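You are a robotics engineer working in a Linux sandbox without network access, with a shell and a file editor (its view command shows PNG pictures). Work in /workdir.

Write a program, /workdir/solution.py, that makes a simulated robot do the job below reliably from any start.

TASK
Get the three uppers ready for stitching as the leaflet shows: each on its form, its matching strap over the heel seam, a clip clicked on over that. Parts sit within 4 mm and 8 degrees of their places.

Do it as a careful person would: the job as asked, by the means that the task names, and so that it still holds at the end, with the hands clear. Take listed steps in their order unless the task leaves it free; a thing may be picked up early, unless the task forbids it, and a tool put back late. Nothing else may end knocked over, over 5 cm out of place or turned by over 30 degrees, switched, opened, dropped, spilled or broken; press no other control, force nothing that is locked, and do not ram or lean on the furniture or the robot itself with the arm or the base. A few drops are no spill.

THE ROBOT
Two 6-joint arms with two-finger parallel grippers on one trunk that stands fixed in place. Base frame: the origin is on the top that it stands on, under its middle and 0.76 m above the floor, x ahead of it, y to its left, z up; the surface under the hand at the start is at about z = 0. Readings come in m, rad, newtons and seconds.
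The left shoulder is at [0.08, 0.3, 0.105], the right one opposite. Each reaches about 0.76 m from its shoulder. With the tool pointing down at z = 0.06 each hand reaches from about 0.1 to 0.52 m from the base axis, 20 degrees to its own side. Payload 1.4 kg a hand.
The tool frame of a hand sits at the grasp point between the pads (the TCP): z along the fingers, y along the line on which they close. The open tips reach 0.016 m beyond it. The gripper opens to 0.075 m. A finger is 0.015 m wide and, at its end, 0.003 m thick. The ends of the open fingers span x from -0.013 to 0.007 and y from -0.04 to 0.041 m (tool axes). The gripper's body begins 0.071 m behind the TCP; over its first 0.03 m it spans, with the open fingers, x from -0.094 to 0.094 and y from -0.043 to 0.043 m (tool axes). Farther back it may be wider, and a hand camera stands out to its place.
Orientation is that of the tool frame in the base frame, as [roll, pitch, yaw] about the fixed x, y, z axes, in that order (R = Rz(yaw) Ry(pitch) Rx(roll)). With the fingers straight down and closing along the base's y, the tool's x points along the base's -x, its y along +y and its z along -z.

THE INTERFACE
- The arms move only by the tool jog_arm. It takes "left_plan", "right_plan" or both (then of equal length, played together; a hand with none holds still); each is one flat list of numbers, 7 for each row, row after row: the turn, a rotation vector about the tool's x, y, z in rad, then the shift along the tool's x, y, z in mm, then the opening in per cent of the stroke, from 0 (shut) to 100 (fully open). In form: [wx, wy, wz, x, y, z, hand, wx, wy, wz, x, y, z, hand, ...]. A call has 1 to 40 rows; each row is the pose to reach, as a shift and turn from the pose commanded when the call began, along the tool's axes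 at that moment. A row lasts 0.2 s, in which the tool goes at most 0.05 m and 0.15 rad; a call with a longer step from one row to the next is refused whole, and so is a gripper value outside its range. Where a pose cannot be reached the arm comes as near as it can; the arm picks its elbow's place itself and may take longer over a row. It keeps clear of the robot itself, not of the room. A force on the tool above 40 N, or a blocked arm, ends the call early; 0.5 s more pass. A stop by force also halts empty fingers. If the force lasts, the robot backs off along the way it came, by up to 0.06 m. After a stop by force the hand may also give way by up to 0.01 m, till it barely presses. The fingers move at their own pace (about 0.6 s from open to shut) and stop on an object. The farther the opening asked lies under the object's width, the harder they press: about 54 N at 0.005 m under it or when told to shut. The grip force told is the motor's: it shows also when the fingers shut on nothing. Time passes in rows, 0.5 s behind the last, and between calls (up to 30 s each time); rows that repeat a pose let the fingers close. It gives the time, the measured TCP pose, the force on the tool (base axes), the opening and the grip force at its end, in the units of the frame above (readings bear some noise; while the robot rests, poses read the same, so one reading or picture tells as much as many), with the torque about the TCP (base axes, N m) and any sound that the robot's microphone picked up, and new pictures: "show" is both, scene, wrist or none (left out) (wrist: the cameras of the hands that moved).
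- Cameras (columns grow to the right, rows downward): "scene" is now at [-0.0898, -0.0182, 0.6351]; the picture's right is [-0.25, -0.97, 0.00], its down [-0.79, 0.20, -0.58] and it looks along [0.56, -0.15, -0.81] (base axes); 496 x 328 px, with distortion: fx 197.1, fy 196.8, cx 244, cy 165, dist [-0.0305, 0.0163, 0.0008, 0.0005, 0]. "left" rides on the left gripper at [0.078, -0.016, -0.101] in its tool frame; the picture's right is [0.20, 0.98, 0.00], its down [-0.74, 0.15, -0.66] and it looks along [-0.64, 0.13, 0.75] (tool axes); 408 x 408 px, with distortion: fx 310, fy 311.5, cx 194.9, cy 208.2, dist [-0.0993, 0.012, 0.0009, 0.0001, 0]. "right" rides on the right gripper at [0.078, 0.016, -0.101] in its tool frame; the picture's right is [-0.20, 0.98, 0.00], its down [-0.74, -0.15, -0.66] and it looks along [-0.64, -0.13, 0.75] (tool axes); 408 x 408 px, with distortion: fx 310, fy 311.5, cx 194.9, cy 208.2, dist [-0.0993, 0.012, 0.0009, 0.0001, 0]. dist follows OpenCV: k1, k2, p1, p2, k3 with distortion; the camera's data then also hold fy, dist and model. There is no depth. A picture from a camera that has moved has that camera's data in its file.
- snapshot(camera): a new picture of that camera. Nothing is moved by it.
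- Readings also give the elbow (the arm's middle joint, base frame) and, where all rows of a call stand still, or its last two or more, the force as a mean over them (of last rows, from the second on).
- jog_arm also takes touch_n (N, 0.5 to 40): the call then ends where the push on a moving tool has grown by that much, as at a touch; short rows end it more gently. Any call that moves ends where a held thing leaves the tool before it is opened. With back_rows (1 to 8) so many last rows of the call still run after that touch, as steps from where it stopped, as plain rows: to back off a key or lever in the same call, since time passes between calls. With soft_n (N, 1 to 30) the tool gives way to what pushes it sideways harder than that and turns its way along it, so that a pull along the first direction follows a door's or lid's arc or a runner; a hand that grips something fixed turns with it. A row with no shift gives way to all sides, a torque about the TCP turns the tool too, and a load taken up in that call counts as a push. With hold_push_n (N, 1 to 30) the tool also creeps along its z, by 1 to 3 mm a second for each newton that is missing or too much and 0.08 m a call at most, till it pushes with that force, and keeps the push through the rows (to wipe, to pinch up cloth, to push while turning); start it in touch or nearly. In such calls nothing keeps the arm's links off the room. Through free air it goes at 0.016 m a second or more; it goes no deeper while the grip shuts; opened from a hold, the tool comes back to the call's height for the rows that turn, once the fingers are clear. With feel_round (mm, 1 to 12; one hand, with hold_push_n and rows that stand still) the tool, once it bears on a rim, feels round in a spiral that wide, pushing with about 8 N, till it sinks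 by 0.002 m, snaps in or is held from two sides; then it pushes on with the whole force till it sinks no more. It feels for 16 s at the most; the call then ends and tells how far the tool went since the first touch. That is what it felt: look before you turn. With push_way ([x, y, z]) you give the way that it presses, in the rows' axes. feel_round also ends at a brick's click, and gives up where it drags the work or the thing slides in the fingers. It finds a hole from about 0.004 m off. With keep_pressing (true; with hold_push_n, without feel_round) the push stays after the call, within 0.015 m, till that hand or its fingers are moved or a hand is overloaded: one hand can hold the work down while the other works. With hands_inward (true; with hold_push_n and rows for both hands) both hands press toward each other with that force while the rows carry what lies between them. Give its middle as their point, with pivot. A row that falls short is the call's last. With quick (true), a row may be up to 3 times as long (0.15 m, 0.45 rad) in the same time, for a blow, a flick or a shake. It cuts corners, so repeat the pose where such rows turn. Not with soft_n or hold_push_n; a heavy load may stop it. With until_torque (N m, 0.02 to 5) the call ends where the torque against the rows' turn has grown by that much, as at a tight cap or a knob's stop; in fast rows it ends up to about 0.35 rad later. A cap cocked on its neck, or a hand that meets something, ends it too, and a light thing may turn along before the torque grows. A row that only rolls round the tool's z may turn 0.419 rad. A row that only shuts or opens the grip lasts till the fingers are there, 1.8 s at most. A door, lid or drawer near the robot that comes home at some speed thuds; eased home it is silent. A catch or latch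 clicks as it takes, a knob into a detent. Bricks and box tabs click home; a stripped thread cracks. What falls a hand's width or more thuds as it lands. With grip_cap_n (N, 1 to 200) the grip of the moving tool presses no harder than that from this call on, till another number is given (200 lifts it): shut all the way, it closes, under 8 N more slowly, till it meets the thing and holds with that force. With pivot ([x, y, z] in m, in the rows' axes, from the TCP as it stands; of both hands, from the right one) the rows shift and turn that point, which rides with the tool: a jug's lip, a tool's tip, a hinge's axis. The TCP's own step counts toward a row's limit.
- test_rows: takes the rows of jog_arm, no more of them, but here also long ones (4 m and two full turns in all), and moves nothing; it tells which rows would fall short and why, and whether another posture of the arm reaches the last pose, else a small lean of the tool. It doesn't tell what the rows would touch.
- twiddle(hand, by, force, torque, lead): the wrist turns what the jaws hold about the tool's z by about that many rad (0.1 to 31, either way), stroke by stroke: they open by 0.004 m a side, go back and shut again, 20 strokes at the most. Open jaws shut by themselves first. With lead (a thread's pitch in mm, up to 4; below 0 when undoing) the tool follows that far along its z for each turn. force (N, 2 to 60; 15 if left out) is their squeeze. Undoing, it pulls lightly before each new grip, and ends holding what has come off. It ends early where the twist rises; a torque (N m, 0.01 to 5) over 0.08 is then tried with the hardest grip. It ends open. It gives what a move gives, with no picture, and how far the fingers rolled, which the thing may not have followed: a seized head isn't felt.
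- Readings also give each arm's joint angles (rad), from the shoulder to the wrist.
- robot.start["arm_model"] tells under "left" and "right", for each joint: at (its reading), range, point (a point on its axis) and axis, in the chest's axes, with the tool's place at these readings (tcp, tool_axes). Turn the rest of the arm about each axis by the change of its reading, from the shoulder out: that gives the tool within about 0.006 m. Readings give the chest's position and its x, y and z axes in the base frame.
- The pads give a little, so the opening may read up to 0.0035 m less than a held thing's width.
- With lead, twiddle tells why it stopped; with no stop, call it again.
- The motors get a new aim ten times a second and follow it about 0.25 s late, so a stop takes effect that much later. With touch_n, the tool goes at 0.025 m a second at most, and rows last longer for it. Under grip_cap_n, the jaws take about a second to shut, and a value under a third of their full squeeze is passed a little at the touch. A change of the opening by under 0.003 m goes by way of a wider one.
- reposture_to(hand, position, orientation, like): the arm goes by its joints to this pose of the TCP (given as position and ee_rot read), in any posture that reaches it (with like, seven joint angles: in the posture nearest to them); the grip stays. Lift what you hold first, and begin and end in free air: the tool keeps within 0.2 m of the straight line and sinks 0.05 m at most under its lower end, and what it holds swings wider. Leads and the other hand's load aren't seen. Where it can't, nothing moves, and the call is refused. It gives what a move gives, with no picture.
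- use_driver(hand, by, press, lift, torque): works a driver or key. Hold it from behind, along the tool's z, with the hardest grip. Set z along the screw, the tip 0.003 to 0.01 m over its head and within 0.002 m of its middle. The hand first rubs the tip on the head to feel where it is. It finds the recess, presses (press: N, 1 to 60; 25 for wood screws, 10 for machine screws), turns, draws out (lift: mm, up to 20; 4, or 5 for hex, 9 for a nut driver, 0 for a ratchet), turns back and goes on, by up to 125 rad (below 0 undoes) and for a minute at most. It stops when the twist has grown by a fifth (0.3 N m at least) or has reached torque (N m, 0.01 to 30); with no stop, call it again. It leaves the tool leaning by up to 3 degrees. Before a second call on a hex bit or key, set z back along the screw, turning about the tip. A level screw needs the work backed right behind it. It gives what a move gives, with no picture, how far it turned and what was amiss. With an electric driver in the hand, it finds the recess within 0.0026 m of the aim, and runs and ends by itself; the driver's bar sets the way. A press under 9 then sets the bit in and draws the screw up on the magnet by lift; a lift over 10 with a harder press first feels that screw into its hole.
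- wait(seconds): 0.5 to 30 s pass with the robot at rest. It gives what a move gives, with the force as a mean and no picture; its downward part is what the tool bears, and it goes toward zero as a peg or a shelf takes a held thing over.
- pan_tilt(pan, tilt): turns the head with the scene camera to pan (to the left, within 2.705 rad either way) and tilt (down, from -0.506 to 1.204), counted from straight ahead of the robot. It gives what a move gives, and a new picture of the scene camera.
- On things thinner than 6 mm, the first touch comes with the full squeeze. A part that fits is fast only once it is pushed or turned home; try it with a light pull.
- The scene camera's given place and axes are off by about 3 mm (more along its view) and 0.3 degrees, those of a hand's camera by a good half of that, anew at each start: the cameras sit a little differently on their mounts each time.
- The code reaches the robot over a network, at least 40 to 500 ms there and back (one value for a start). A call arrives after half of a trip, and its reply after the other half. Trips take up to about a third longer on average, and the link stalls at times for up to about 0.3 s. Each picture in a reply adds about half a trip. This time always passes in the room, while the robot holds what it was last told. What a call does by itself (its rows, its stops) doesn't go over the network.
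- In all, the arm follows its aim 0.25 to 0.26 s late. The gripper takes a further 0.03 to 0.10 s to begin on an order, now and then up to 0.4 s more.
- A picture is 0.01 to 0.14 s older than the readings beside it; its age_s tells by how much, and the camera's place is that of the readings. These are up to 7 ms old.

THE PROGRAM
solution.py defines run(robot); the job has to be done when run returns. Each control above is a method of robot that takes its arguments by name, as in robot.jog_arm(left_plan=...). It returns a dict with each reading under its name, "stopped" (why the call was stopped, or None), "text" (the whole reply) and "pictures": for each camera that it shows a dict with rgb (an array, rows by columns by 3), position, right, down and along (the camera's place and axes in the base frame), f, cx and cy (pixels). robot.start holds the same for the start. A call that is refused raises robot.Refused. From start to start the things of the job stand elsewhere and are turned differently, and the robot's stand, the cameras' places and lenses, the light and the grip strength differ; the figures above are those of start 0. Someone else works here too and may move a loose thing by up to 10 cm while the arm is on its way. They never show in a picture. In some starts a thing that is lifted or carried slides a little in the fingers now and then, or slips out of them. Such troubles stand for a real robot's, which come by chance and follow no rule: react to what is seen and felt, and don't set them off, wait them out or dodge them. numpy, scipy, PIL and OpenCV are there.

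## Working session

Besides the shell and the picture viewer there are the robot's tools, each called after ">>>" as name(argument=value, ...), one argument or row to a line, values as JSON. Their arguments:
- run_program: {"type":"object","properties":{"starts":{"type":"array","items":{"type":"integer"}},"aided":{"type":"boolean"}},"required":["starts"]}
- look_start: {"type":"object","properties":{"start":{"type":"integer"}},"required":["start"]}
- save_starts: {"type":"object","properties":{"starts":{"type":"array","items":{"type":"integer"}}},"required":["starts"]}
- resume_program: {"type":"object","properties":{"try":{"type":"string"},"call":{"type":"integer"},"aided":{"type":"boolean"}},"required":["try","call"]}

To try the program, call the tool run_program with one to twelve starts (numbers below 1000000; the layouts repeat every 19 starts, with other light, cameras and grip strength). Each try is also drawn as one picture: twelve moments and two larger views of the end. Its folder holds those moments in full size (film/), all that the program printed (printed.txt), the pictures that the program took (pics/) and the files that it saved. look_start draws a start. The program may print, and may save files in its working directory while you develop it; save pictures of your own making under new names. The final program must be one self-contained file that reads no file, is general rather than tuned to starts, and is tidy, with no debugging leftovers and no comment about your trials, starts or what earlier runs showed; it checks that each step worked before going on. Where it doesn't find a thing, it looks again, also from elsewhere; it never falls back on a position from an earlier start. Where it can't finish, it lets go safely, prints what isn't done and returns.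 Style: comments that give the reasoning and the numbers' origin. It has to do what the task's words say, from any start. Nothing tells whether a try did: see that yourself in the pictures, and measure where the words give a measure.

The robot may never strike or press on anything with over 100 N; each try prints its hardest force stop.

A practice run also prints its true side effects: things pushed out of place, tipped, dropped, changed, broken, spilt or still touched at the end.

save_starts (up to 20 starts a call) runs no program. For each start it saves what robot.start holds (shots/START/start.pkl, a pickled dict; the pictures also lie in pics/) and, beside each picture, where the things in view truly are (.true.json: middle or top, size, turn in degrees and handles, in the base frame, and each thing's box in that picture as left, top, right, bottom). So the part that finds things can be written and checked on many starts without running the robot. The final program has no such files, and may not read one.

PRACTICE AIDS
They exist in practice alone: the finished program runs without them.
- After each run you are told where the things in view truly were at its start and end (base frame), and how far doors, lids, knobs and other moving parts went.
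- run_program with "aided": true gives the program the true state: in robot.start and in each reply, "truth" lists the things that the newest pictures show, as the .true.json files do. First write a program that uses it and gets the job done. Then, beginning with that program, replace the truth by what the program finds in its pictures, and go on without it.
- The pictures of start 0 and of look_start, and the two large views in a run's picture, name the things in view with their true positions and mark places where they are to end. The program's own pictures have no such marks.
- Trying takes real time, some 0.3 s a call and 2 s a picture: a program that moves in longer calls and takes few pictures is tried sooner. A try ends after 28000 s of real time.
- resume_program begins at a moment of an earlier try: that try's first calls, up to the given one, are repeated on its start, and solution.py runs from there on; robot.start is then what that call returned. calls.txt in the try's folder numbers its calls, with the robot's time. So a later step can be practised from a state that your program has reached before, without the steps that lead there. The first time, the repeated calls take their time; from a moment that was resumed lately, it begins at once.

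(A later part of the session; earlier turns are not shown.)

```bash
cd /workdir; cat src/p7_job.py
```

```text
# ---------------------------------------------------------------------------------- the job

class Place(namedtuple("Place", "base local")):
    """Where a part can rest: a pose on another thing or, with no base, on the table."""

    def pose(self):
        return self.base.pose() @ self.local if self.base else self.local


class Job:
    TRIES = 10  # moves that one part may take, stops on the way and failed ones included

    def __init__(self, robot):
        self.cell = Cell(robot)
        self.right, self.left = self.cell.arms["right"], self.cell.arms["left"]
        self.clicked = {}  # paint of an upper: its clip
        self.open_steps = [(step, paint) for step, paints in [
            (self.seat_upper, (BLACK, BLUE, RED)),  # black first: that clears the bench beside the board
            (self.hang_strap, (RED, BLACK, BLUE)),  # red first: it may need a stop on a free heel
            (self.press_clip, (RED, BLACK, BLUE))] for paint in paints]

    # -- planning

    def eases(self, arm, part, place, boxes):
        """For each grip, how easily the arm holds the part there and just above; under 0: it cannot."""
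        eases, T = [], place.pose()
        for k, grip in enumerate(part.kind.grips):
            ease = arm.margin(T @ grip)
            if ease > 0:
                room = clearance(moved(T @ grip, HAND_POINTS[7:]), boxes).min()
                ease = min(ease, arm.margin(up(T @ grip, part.kind.approach[-1][0])), 5 * room + 0.02, 0.15 - 1e-3 * k)
            eases.append(ease)
        return eases

    def plan(self, part, goals, stops):
        """The arm, grip and place for the part's next move: to one of the goals, or to a stop on the way.

        A stop lets the hand take a new grip, or the left arm pass the part on to the right."""
        arms, boxes = (self.right, self.left), self.cell.obstacles(part)

        def table(places):  # by place, then by arm and grip; the left arm is the second choice
            return np.array([np.r_[self.eases(self.right, part, place, boxes),
                                   np.array(self.eases(self.left, part, place, boxes)) - 0.02] for place in places])

        ends, between = table(goals), None
        ends[:, len(part.kind.grips):] = -1  # only the right arm has been calibrated on the board
        for slant in part.kind.slants:
            here = table([Place(None, part.pose() @ slant)])[0]
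            worth, places = np.minimum(here, ends), goals
            if worth.max() <= 0 and here.max() > 0 and stops:
                between = table(stops) if between is None else between
                onward = np.minimum(between[:, None], ends).max((1, 2)) - 1e-5 * np.arange(len(stops))
                worth, places = np.minimum(np.minimum(here, between), onward[:, None]) + 1e-3 * onward[:, None], stops
            if worth.max() > 0:
                place, choice = np.unravel_index(worth.argmax(), worth.shape)
                arm, grip = divmod(choice, len(part.kind.grips))
                return arms[arm], slant @ part.kind.grips[grip], places[place]
        raise Trouble(f"no grip gets the {part.name} from where it is to its place")

    def bench(self, upper):
        """Free places for an upper on the table left of the board, where the uppers were laid out."""
        board, boxes = self.cell.board.pose(), self.cell.obstacles(upper)[1:]
        spots = [levelled(board @ shift(-out, y) @ turn(Z, yaw * DEG)) for out in (0.25, 0.29, 0.33, 0.37)
                 for y in (-0.03, -0.07, 0.01, -0.11) for yaw in (0, 25, -25, 50, -50, 90)]
        return [Place(None, T) for T in spots if clearance(moved(T, upper.mesh.points[:72:2]), boxes).min() > 0.025]

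    def slots(self, slots):
        """The free ones of these places on the holder."""
        holder = self.cell.holder
        return [Place(holder, slot) for slot in slots
                if all(apart(slot, rider.local())[0] > 0.025 for rider in self.cell.riders(holder))]

    # -- seeing

    def calibrate(self):
        """Views of the bolted board from several sides reveal the right arm's errors."""
        cell, arm = self.cell, self.right
        cell.board.loosen(spread(4, 4, 0.1, 0.05, 0.05, 0.5))
        seen = 0
        for yaw, x, y in [(90, 0, -0.05), (130, 0.06, -0.04), (175, 0.06, -0.06), (60, -0.12, -0.05),
                          (5, -0.05, -0.05), (50, 0.02, -0.1)]:
            arm.travel(cell.board.pose() @ shift(x, y, 0.13) @ pointing(yaw, 12))
            cell.snap(arm)
            poses = [cell.board.pose() @ turn(Z, angle * DEG) for angle in range(-9, 10, 3)]
            seen += bool(seen and not cell.look(arm, cell.board, again=True)
                         or cell.search(cell.view, arm.camera, cell.board, poses, grid_of(0.04, 0.04), None))
        if seen < 3:
            raise Trouble("the hand's camera does not see the board")

    def unsettle(self, part):
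        """Allow for the part's having shifted on what it rests on."""
        T = part.local()
        if part.parent is self.cell.board:
            part.put(part.parent, levelled(T, BOARD_TOP * MM), ON_FORM)
        elif part.parent:
            part.loosen(ON_EDGE)
        elif abs(T[2, 3]) < 5 * MM and T[2, 2] > np.cos(3 * DEG):
            part.put(None, levelled(T), ON_TABLE)
        else:
            part.loosen(ASTRAY)

    def relocate(self, arm, part):
        """Search the last picture, 5 cm round where they were, for an upper or the holder."""
        cell, T = self.cell, levelled(part.pose())
        if part is cell.holder:
            tries = [(ON_TABLE, [T @ turn(Z, angle * DEG) for angle in (-16, -8, 0, 8, 16, 170, 180, 190)])]
        else:  # an upper may also lie on the board or its forms, or lean on their edges
            turned = [T @ turn(Z, angle * DEG) for angle in range(-24, 25, 8)]
            tries = [(ON_TABLE, turned), (ASTRAY, [up(T, z) @ turn(Y, roll * DEG) for T in turned
                                                   for z in (0.008, 0.022) for roll in (-14, 0, 14)])]
        for sigma, poses in tries:
            part.put(None, None, sigma)
            if cell.search(cell.view, arm.camera, part, poses, grid_of(0.05, 0.05), sigma):
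                return
        raise Trouble(f"the {part.name} is not where it was seen")

    def locate(self, arm, part):
        """Make sure in a new picture where a part is that the hand is about to take."""
        cell, expected = self.cell, part.pose()
        base = part if part.kind is UPPER_KIND else part.parent
        for thing in {base, part}:
            self.unsettle(thing)
        missing = cell.look(arm, *dict.fromkeys([part, base]))
        if base in missing:
            self.relocate(arm, base)
        elif missing:
            self.seek_along(arm, part, [part.local()])
            if not part.known():
                raise Trouble(f"the {part.name} is not on the {base.name}")
        if (apart(expected, part.pose()) > [0.025, 15 * DEG]).any():
            raise Trouble(f"the {part.name} is not where it was expected")

    def seek_along(self, arm, part, slots):
        """Search the last picture for a strap or a clip within 2 cm of these poses on its base."""
        part.put(part.parent, None, ON_EDGE)
        self.cell.search(self.cell.view, arm.camera, part, [part.parent.pose() @ slot for slot in slots],
                         np.outer(np.arange(-20, 21) * MM, [1, 0, 0]), ON_EDGE)

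    def survey_holder(self):
        """See which way the holder faces, and which strap hangs where."""
        cell, arm, holder = self.cell, self.right, self.cell.holder
        if not holder.known():
            cell.find(holder)
        views = [holder.pose() @ turn(Z, side * DEG) @ shift(-0.04, 0, 0.12) @ pointing(0, 10) for side in (35, -35, 145, -145)]
        arm.travel(max(views, key=lambda T: arm.margin(arm.within_reach(T))))
        cell.look(arm)
        self.relocate(arm, holder)
        for strap in cell.straps.values():
            if not strap.known():
                strap.parent = holder
                self.seek_along(arm, strap, STRAP_SLOTS)

    def check_hold(self, arm, base=None):
        """See how the held part sits in the fingers, and where the thing is that it goes on."""
        cell, part = self.cell, arm.held
        part.loosen(np.maximum(part.kind.slip, np.sqrt(np.diag(cell.belief.P)[part.slots])))
        wanted = [part] if base in (None, cell.board) else [part, base]
        for thing in wanted[1:]:
            self.unsettle(thing)
        missing = cell.look(arm, *wanted)
        if part in missing:  # it slides down between the pads and swings about them
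            T = part.pose()
            pads = T @ inverse(part.local()) @ shift(z=10 * MM)
            poses = [pads @ turn(Y, angle * DEG) @ inverse(pads) @ T for angle in range(-24, 25, 6)]
            slides = np.outer(np.arange(-0.6, 0.1, 0.02) * np.ptp(part.mesh.points[:, 2]), T[2, :3])
            if not cell.search(cell.view, arm.camera, part, poses, slides, part.kind.slip):
                raise Trouble(f"the {part.name} is not seen in the fingers")
        print("hold", part.name, gap(np.eye(4), part.anchor)[:3] * 1e3, cell.belief.x[part.slots] * [1e3, 1e3, 1e3, 57, 57, 57], [p.name for p in missing])
        if base in missing:
            self.relocate(arm, base)
            raise Trouble(f"the {base.name} has moved")

    def inspect(self, paint):
        """Look at a heel from the side, with the form's tag in view; returns what is not seen there."""
        cell, arm, upper = self.cell, self.right, self.cell.uppers[paint]
        hook = cell.board.pose() @ SEAT[paint] @ HOOK[paint]
        arm.travel(max((up(hook, 0.05) @ pointing(yaw, lean) for yaw in (0, 180) for lean in (10, 0)), key=arm.margin))
        for rider in cell.riders(upper):
            rider.loosen(LET_GO)
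        return cell.look(arm, upper, *cell.riders(upper))

    def rests_at(self, part, place):
        """Within 3 mm and 6 degrees: the job's 4 and 8, less what the pictures may be off."""
        if not part.known() or part.parent is not place.base:
            return False
        print("rests", part.name, gap(place.local, part.local()) * [1e3, 1e3, 1e3, 57, 57, 57])
        # An upper is long: at 1.5 degrees its ends are 3 mm off.
        return (apart(place.local, part.local()) < [3 * MM, (1.5 if part.kind is UPPER_KIND else 6) * DEG]).all()

    # -- taking and putting

    def take(self, arm, part, grip):
        kind = part.kind
        (self.left if arm is self.right else self.right).park()
        arm.opening = kind.opening
        arm.travel(up(part.pose() @ grip, kind.hovers[0]))
        self.locate(arm, part)
        arm.settle(arm.within_reach(up(part.pose() @ grip, kind.hovers[1])), 1.5 * MM)
        self.locate(arm, part)
        left, _ = arm.lower(part.pose() @ grip, kind.hovers[1] / 4, 9 * MM)
        if left > kind.hovers[1] / 4:
            raise Trouble(f"the fingers met something {left / MM:.0f} mm before the {part.name}")
        if kind is UPPER_KIND:
            self.locate(arm, part)
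        arm.settle(part.pose() @ grip, 1.5 * MM if kind is UPPER_KIND else 0.9 * MM)
        arm.grip(0)
        if abs(arm.width / kind.thickness - 1) > 0.3:
            arm.grip(kind.opening)
            raise Trouble(f"the fingers closed to {arm.width / MM:.1f} mm on the {part.name}")
        # The pads centre the part and turn it flat against them.
        hold = inverse(arm.tool.pose()) @ part.pose()
        flat = hold[:3, np.argmax(abs(hold[1, :3]))]
        twist = np.r_[0, 0, 0, np.cross(flat * np.sign(flat[1]), [0, 1, 0]) @ hold[:3, :3]]
        hold = hold @ step(twist * (0.5 if kind is UPPER_KIND else 1))
        hold[1, 3] = 0
        arm.held = part
        part.put(arm.tool, hold, np.hypot(kind.slip, np.r_[0.015 * abs(twist[[4, 3, 5]]), 0.4 * twist[3:]]))
        arm.rise(kind.approach[0][0])
        self.check_hold(arm)

    def put(self, arm, place):
        """Set the held part down and let go; tells whether it clicked."""
        cell, part, kind = self.cell, arm.held, arm.held.kind
        pressed = kind is CLIP_KIND and place.base is not cell.holder

        def goal(height, back=0.):
            return up(place.pose() @ shift(y=-back) @ inverse(part.local()), height)

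        arm.travel(goal(*kind.approach[0]))
        self.check_hold(arm, place.base)
        for offsets in kind.approach[1:]:
            arm.settle(arm.within_reach(goal(*offsets)), 0.8 * MM)
            self.check_hold(arm, place.base)
        arm.settle(goal(*kind.approach[-1]), 0.8 * MM)
        # A clip clicks at about 5 N.  The others need not be pressed: they fall the last millimetre.
        left, clicked = arm.lower(goal(-4 * MM), kind.stride, 18 * MM) if pressed else arm.lower(goal(0.5 * MM), kind.stride)
        print("lowered", part.name, round(left * 1e3, 1), clicked, gap(goal(0), arm.tool.pose()) * [1e3, 1e3, 1e3, 57, 57, 57])
        if not clicked and (pressed or left > 6 * MM):
            raise Trouble(f"the {part.name} did not go home")
        arm.held = None
        part.put(place.base, inverse(place.pose() @ inverse(place.local)) @ part.pose(), LET_GO)
        arm.grip(kind.opening)
        arm.rise(0.05 if kind is UPPER_KIND else 0.03)
        missing = cell.look(arm, part, *([place.base] if kind is not UPPER_KIND else []))
        if part in missing and not clicked:
            raise Trouble(f"the {part.name} is not where it was let go")
        return clicked

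    def move(self, part, goals, stops):
        """Make the next move of a part toward one of the goals; returns whether it clicked in there."""
        arm = next((arm for arm in self.cell.arms.values() if arm.held is part), None)
        if arm is None:
            arm, grip, self.place = self.plan(part, goals, stops)
            self.take(arm, part, grip)
        return self.put(arm, self.place)

    # -- the steps: each does what is due next, and tells whether its part is in place

    def seat_upper(self, paint):
        cell, upper = self.cell, self.cell.uppers[paint]
        seat = Place(cell.board, SEAT[paint])
        if not upper.known():
            cell.find(upper)
        if not self.right.held and (apart(seat.pose(), upper.pose()) < [0.015, 6 * DEG]).all():
            if upper.parent is not cell.board:
                upper.put(cell.board, seat.local, ASTRAY)
            if self.inspect(paint):
                self.relocate(self.right, upper)
            if self.rests_at(upper, seat):
                self.unsettle(upper)
                return True
            upper.put(None, upper.pose(), ASTRAY)
        self.move(upper, [seat], self.bench(upper))
        return False

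    def hang_strap(self, paint):
        cell, strap = self.cell, self.cell.straps[paint]
        hook = Place(cell.uppers[paint], HOOK[paint])
        if self.rests_at(strap, hook):
            return True
        if not strap.known():
            self.survey_holder()
        if strap.parent is None:
            raise SystemError("dropped")
        if not strap.known():
            raise Trouble(f"the {strap.name} is not on the holder")
        heels = [Place(upper, HOOK[upper.paint]) for upper in cell.uppers.values() if not cell.riders(upper)]
        self.move(strap, [hook], heels + self.slots(STRAP_SLOTS))
        return False

    def press_clip(self, paint):
        cell, upper = self.cell, self.cell.uppers[paint]
        if paint in self.clicked:
            return True
        if not cell.holder.known():
            self.survey_holder()
        clip = self.right.held or next(clip for clip in cell.clips if clip not in self.clicked.values())
        # Halfway between the seam and the strap, so that it is close to both.
        seat = HOOK[paint] @ step(gap(HOOK[paint], cell.straps[paint].local()) * [0.5, 0.5, 0, 0, 0, 0]) @ CLIP_SEAT
        if self.move(clip, [Place(upper, seat @ turn(Z, way)) for way in (0, np.pi)], self.slots(CLIP_SLOTS)):
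            self.clicked[paint] = clip
        return False

    def back_off(self):
        for arm in self.cell.arms.values():
            if arm.tool.pose()[2, 3] < 0.11:
                arm.rise(0.04)

    def work(self):
        cell = self.cell
        cell.find(cell.board, cell.holder, *cell.uppers.values())
        self.calibrate()
        while self.open_steps:
            do, paint = self.open_steps[0]
            for _ in range(self.TRIES):
                try:
                    if do(paint):
                        break
                except Trouble as trouble:
                    print(f"Trying again: {trouble}.")
                    self.back_off()
            else:
                raise Trouble("no tries left")
            self.open_steps.pop(0)
        for paint in (BLUE, BLACK, RED):
            upper = cell.uppers[paint]
            upper.loosen(LET_GO)
            print("final", [p.name for p in self.inspect(paint)])
            self.rests_at(upper, Place(cell.board, SEAT[paint]))
            self.rests_at(cell.straps[paint], Place(upper, HOOK[paint]))
            self.rests_at(self.clicked[paint], Place(upper, HOOK[paint] @ CLIP_SEAT))


def run(robot):
    job = Job(robot)
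    job.work()
    job.right.park()
```

```bash
cd /workdir; echo ------; cat build.py; echo ------; cat dbg.py; echo ------; cat dry.py; echo ------; cat dryall.sh; echo -----; cat off.py; echo -----; cat ev.sh; cat lay.py
```

```text
------
import glob,sys
src=''.join(open(f).read() for f in sorted(glob.glob('/workdir/src/p*.py')))
open('/workdir/main.py','w').write(src.rstrip()+'\n')
open('/workdir/solution.py','w').write(src.rstrip()+'\n'+''.join('\n\n'+open(f).read() for f in sys.argv[1:]))
import dis,builtins,types,importlib
sys.path.insert(0,'/workdir'); M=importlib.import_module('main'); used=set()
def walk(c):
    for i in dis.get_instructions(c):
        if i.opname in('LOAD_GLOBAL','LOAD_NAME','LOAD_ATTR'): used.add(i.argval)
        if i.opname=='LOAD_GLOBAL' and not hasattr(M,i.argval) and not hasattr(builtins,i.argval): print('UNDEFINED',i.argval,c.co_name)
    for k in c.co_consts:
        if isinstance(k,types.CodeType): walk(k)
walk(compile(src,'main','exec'))
un=[n for n in vars(M) if not n.startswith('__') and n not in used and n!='run']+[n for c in vars(M).values() if isinstance(c,type) and c.__module__=='main' for n in vars(c) if not n.startswith('_') and n not in used]
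if un: print('unused',un)
------
# ---- development only
import pickle as _pk, time as _tm, traceback as _tb
np.set_printoptions(precision=1, suppress=True, linewidth=200)
_LOG, _N = [], [0]
def _draw(fit, k=2):
    v = fit.view; im = cv2.resize((255*(v.rgb/255)**0.75).astype(np.uint8), None, fx=k, fy=k, interpolation=cv2.INTER_CUBIC)
    for part, o in zip(fit.subjects, fit.outlines):
        T = inverse(fit.camera.pose(fit.x)) @ part.pose(fit.x); uv = v.pixel(moved(T, o.points)); e = abs(o.misses(T)[0])
        for u, m, c in zip(uv, e, o.clear):
            cv2.circle(im, tuple(np.round(((u+.5)*k-.5)*16).astype(int)), 13, (0, 255, 0) if c > 0.3 and m < 1 else (255, 0, 255), -1, cv2.LINE_AA, 4)
    return im[::-1, ::-1].copy() if 'head' not in fit.camera.name else im
_F = open('trace.txt', 'w')
def _t(*a): print(*a, file=_F, flush=True)
_fit0 = Cell.fit
_PARTS, _STATES = [], {}
_pinit0 = Part.__init__
def _pinit(self, *a, **k): _pinit0(self, *a, **k); _PARTS.append(self)
Part.__init__ = _pinit
def _ix(p): return None if p is None else _PARTS.index(p)
def _fit(self, view, camera, subjects, start=None):
    _STATES[_N[0]+1] = dict(x=self.belief.x.copy(), P=self.belief.P.astype(np.float32), parts=[(_ix(p.parent), p.anchor) for p in _PARTS], call=len(_LOG),
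        arms={s: (a.tool.joints, a.width, _ix(a.held)) for s, a in self.arms.items()}, camera=_ix(camera), subjects=[_ix(p) for p in subjects], start=start)
    f = _fit0(self, view, camera, subjects, start); _N[0] += 1
    _t(f'  fit{_N[0]} c{len(_LOG)}', ' '.join(f'{p.name}:{f.matched[p]}/{f.shown[p]}' for p in subjects), 'cam', gap(camera.pose(), camera.pose(f.x))*[1e3, 1e3, 1e3, 57, 57, 57])
    cv2.imwrite(f'fit{_N[0]:03d}.jpg', _draw(f)[..., ::-1], [cv2.IMWRITE_JPEG_QUALITY, 88])
    return f
Cell.fit = _fit
_call0 = Cell.call
def _call(self, control, **k):
    r = _call0(self, control, **k); _LOG.append((control, k, dict(r)))
    odd = [l for l in r['text'].split('\n') if not l.startswith(('left_', 'right_', 'chest', 'head', 'time', 'right joints', 'left joints'))]
    if control == 'jog_arm':
        s = 'right' if 'right_plan' in k else 'left'; a = self.arms[s]
        _t(f'c{len(_LOG)} t{r["time"]:.0f} {s[0]} n{len(k[s+"_plan"])//7}', a.tool.pose()[:3, 3]*1e3, 'F', a.force, f'w{a.width*1e3:.1f}', *odd)
    elif odd and control != 'snapshot': _t(control, *odd)
    return r
Cell.call = _call
_init0 = Cell.__init__
def _init(self, robot): _init0(self, robot); globals()['_CELL'] = self
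Cell.__init__ = _init
_print0 = print
def print(*a, **k):
    if 'file' in k: _print0(*a, **k)
    else: _print0('##', *a, file=_F, flush=True)
_run0 = run
def run(robot):
    t = _tm.process_time()
    try: _run0(robot)
    except Exception: _print0(_tb.format_exc().strip().split('\n')[-1]); print('\n'.join(l for l in _tb.format_exc().split('\n') if '^^' not in l and '~~' not in l)[-500:])
    _print0(*[l.strip()[3:] for l in open('trace.txt') if l.startswith(('## Trying', '## Not', '## All'))][:6], sep=' | ')
    for p in _CELL.things:
        if p.known(): _t('END', p.name, p.pose()[:3, 3]*1e3, round(heading(p.pose())/DEG, 1), p.parent and p.parent.name)
    _t('arm', _CELL.belief.x[_CELL.arms['right'].tool.slots][12:]/DEG)
    print('calls', len(_LOG), 'cpu', round(_tm.process_time()-t), 'time', _CELL.reply['time'])
    _pk.dump((dict(robot.start), _LOG), open('log.pkl', 'wb')); _pk.dump(_STATES, open('states.pkl', 'wb'))
------
"""Dry run with an ideal arm and no vision: checks logic, reach and routes."""
import sys,pickle,json,glob,time,numpy as np
import main as M
from main import *
np.set_printoptions(precision=0,suppress=True,linewidth=200)
def truth(n):
    d={}
    for f in glob.glob(f'/workdir/shots/{n}/pics/*.true.json'):
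        for t in json.load(open(f))['things']: d[t['name']]=t
    return d
class R:
    class Refused(Exception): pass
    def __init__(s,n):
        s.start=pickle.load(open(f'/workdir/shots/{n}/start.pkl','rb')); s.r={k:v for k,v in s.start.items() if k!='pictures'}; s.rows=0; s.calls=0; s.worst=[]; s.carry=[]
    def pan_tilt(s,**k): return dict(s.r,pictures={'scene':None})
    def snapshot(s,camera): return {'pictures':{camera:None}}
    def jog_arm(s,**k):
        side='right' if 'right_plan' in k else 'left'; rows=np.reshape(k[side+'_plan'],(-1,7)); arm=s.cell.arms[side]; T0=P=arm.reading; s.calls+=1
        assert len(rows)<=40
        for r in rows:
            T=T0@step(np.r_[r[3:6]*MM,r[:3]]); d=apart(P,T); P=T; s.rows+=1
            if d[0]>0.05 or d[1]>0.15: raise s.Refused(f'step {d*1e3}')
            if solve_joints(side,T)[1]<-0.001: print('   unreachable row',T[:3,3]*1e3,solve_joints(side,T)[1].round(3))
            if len(rows)>10:
                pts=moved(T,arm.body_points(arm.held,arm.held.local() if arm.held else None))
                B=s.cell.obstacles(arm.held); c=np.array([clearance(pts,[b]) for b in B]); s.worst.append((c.min(),f'c{s.calls} box{np.unravel_index(c.argmin(),c.shape)[0]} pt{np.unravel_index(c.argmin(),c.shape)[1]} {T[:3,3]*1e3}'))
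                if arm.held: s.carry.append(T[2,3])
        s.r[side+'_position']=T[:3,3]; s.r[side+'_ee_rot']=Rotation.from_matrix(T[:3,:3]).as_euler('xyz')
        o=rows[-1,6]/100*0.075
        s.r[side+'_grip_width']=o if o>0 else s.part.kind.thickness
        s.r['heard']='snap' if arm.held and arm.held.kind is CLIP_KIND and arm.held.pose()[2,3]<0.073 and arm.held.pose()[2,3]>0.06 and len(rows)==1 else None
        return dict(s.r,stopped=None)
def dry(n,verbose=False):
    t=truth(n); r=R(n); job=Job(r); cell=r.cell=job.cell
    if 'strap holder' not in t: t['strap holder']={1:dict(centre=[.255,-.675],yaw=-55),6:dict(centre=[.24,-.62],yaw=-90),11:dict(centre=[.2,-.63],yaw=-80),18:dict(centre=[.2,-.63],yaw=-110)}[n]
    if 'red moulded upper' not in t: t['red moulded upper']=dict(centre=[.42,-.6],yaw=-170)
    def P(k): return shift(*t[k]['centre'][:2])@turn(Z,t[k]['yaw']*DEG)
    if 'leaflet' not in t or 'strap holder' not in t or any(f'{v} moulded upper' not in t for v in NAMES.values()): print(n,'missing',[k for k in ['leaflet','strap holder']+[f'{v} moulded upper' for v in NAMES.values()] if k not in t]); return
    def find(*parts):
        for p in parts:
            T=shift(*(np.array(t['leaflet']['centre'][:2])+[-.255,-.012]))@turn(Z,-90*DEG) if p is cell.board else P('strap holder') if p is cell.holder else P(NAMES[p.paint]+' moulded upper')
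            p.put(None,T,ON_TABLE)
        for a in cell.arms.values(): a.park()
    cell.find=find; cell.snap=lambda arm:setattr(cell,'view',None); cell.look=lambda arm,*w,**k:(setattr(cell,'view',None),[])[1]; cell.search=lambda *a:True
    job.relocate=lambda *a,**k:None
    def seek(arm,part,slots): part.put(cell.holder,STRAP_SLOTS[[BLACK,BLUE,RED].index(part.paint)],ON_EDGE)
    job.seek_along=seek
    out=[]; plan=job.plan
    def pl(part,goals,stops):
        a,g,p=plan(part,goals,stops); r.part=part
        if not any(p is q for q in goals): out.append(f'{part.name} by {a.side[0]} via {p.base.name if p.base else p.pose()[:2,3]*1e3} {heading(p.pose())/DEG:.0f}')
        if abs(g[2,1])>0.01: out.append(f'slant {part.name} {np.arcsin(g[2,1])/DEG:.0f}')
        return a,g,p
    job.plan=pl
    M.print=lambda *a,**k: out.append(a[0]) if a[0].startswith(('Trying','Not')) else None
    t0=time.time()
    try: job.work()
    except Trouble as e: out.append('FAIL '+str(e))
    w=sorted(r.worst)[0]
    print(n,f'{time.time()-t0:.0f}s calls {r.calls} rows {r.rows} clear {w[0]*1e3:.0f}@{w[1]} carryz {np.mean(r.carry)*1e3:.0f}/{np.max(r.carry)*1e3:.0f}',' | '.join(list(dict.fromkeys(out))[:6]),flush=True)
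if __name__=='__main__':
    for n in sys.argv[1:] or range(19): dry(int(n))
------
export OMP_NUM_THREADS=1 OPENBLAS_NUM_THREADS=1; (python3 dry.py 0 1 2 3 4 5 6 7 8 9 > v/d1.txt 2>&1 &  python3 dry.py 10 11 12 13 14 15 16 17 18 > v/d2.txt 2>&1; wait); cat v/d1.txt v/d2.txt | cut -c1-330 | head -50
-----
"""Restore the state before a fit of a run: cell, view, camera, subjects = restore(run, n)."""
import pickle,numpy as np,cv2,types
import main as M
from main import *
from PIL import Image
from mont import mont,save
np.set_printoptions(precision=1, suppress=True, linewidth=200)
U=np.array([1e3,1e3,1e3,57.3,57.3,57.3])
PARTS=[]
_p=Part.__init__
def _pi(s,*a,**k): _p(s,*a,**k); PARTS.append(s)
Part.__init__=_pi
_c={}
def load(run):
    if run not in _c: _c[run]=(pickle.load(open(f'/workdir/runs/{run}/log.pkl','rb')),pickle.load(open(f'/workdir/runs/{run}/states.pkl','rb')))
    return _c[run]
def restore(run,n):
    (start,log),states=load(run); st=states[n]; PARTS.clear()
    cell=Cell(types.SimpleNamespace(start=start))
    cell.belief.x=st['x'].copy(); cell.belief.P=st['P'].astype(float)
    for p,(par,anc) in zip(PARTS,st['parts']): p.parent=None if par is None else PARTS[par]; p.anchor=anc
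    for s,(j,w,h) in st['arms'].items():
        a=cell.arms[s]; a.tool.joints=j; a.width=w; a.held=None if h is None else PARTS[h]; a.fingers.mesh=fingers_mesh(w); a.reading=chain(s,j)[-1]
    cam=PARTS[st['camera']]; name=cam.name.split()[0].replace('head','scene')
    pic=next(r['pictures'][name] for _,_,r in log[:st['call']][::-1] if name in (r.get('pictures') or {}))
    view=cell.overview(pic) if name=='scene' else View(pic)
    return cell,view,cam,[PARTS[k] for k in st['subjects']]
def draw(fit,k=2,gamma=0.75,r=13):
    v = fit.view; im = cv2.resize((255*(v.rgb/255)**gamma).astype(np.uint8), None, fx=k, fy=k, interpolation=cv2.INTER_CUBIC)
    for part, o in zip(fit.subjects, fit.outlines):
        T = inverse(fit.camera.pose(fit.x)) @ part.pose(fit.x); uv = v.pixel(moved(T, o.points)); e = abs(o.misses(T)[0])
        for u, m, c, s in zip(uv, e, o.clear, o.sure):
            cv2.circle(im, tuple(np.round(((u+.5)*k-.5)*16).astype(int)), r, (0, 255, 0) if c > 0.3 and m < 1 else (255, 0, 255) if s else (0,255,255), -1, cv2.LINE_AA, 4)
    return im[::-1, ::-1].copy() if 'head' not in fit.camera.name else im
def crop(fit,part,k=5,half=70,**kw):
    im=draw(fit,k,**kw); T=inverse(fit.camera.pose(fit.x))@part.pose(fit.x)
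    c=fit.view.size-1-fit.view.pixel(moved(T,part.mesh.points.mean(0))); c=np.clip(c,half,fit.view.size-half).astype(int)
    return im[(c[1]-half)*k:(c[1]+half)*k,(c[0]-half)*k:(c[0]+half)*k]
-----
#!/bin/bash
# events of a run prefix: ev.sh 013
for d in runs/$1_start*; do echo "== $d $(grep '## calls' $d/trace.txt)"; grep -n "## Trying\|## Not\|Error\|Trouble\|stopped\|short\|heard: [^s]\|reach" $d/trace.txt | cut -c1-${2:-190} | head -${3:-6}; done
from main import *
from dry import truth
EXTRA={1:dict(centre=[.255,-.675],yaw=-55),6:dict(centre=[.24,-.62],yaw=-90),11:dict(centre=[.059,-.611],yaw=-122),18:dict(centre=[.266,-.609],yaw=-76)}
def layout(n):
    t=truth(n); h=t.get('strap holder',EXTRA.get(n))
    L=np.array(t['leaflet']['centre'][:2])
    bx=0.34 if L[0]>0.57 else 0.29; by=min((-0.229,-0.28,-0.33,-0.38),key=lambda y:abs(y-(L[1]-0.012)))
    return shift(bx,by)@turn(Z,-90*DEG), shift(*h['centre'][:2])@turn(Z,h['yaw']*DEG)
```

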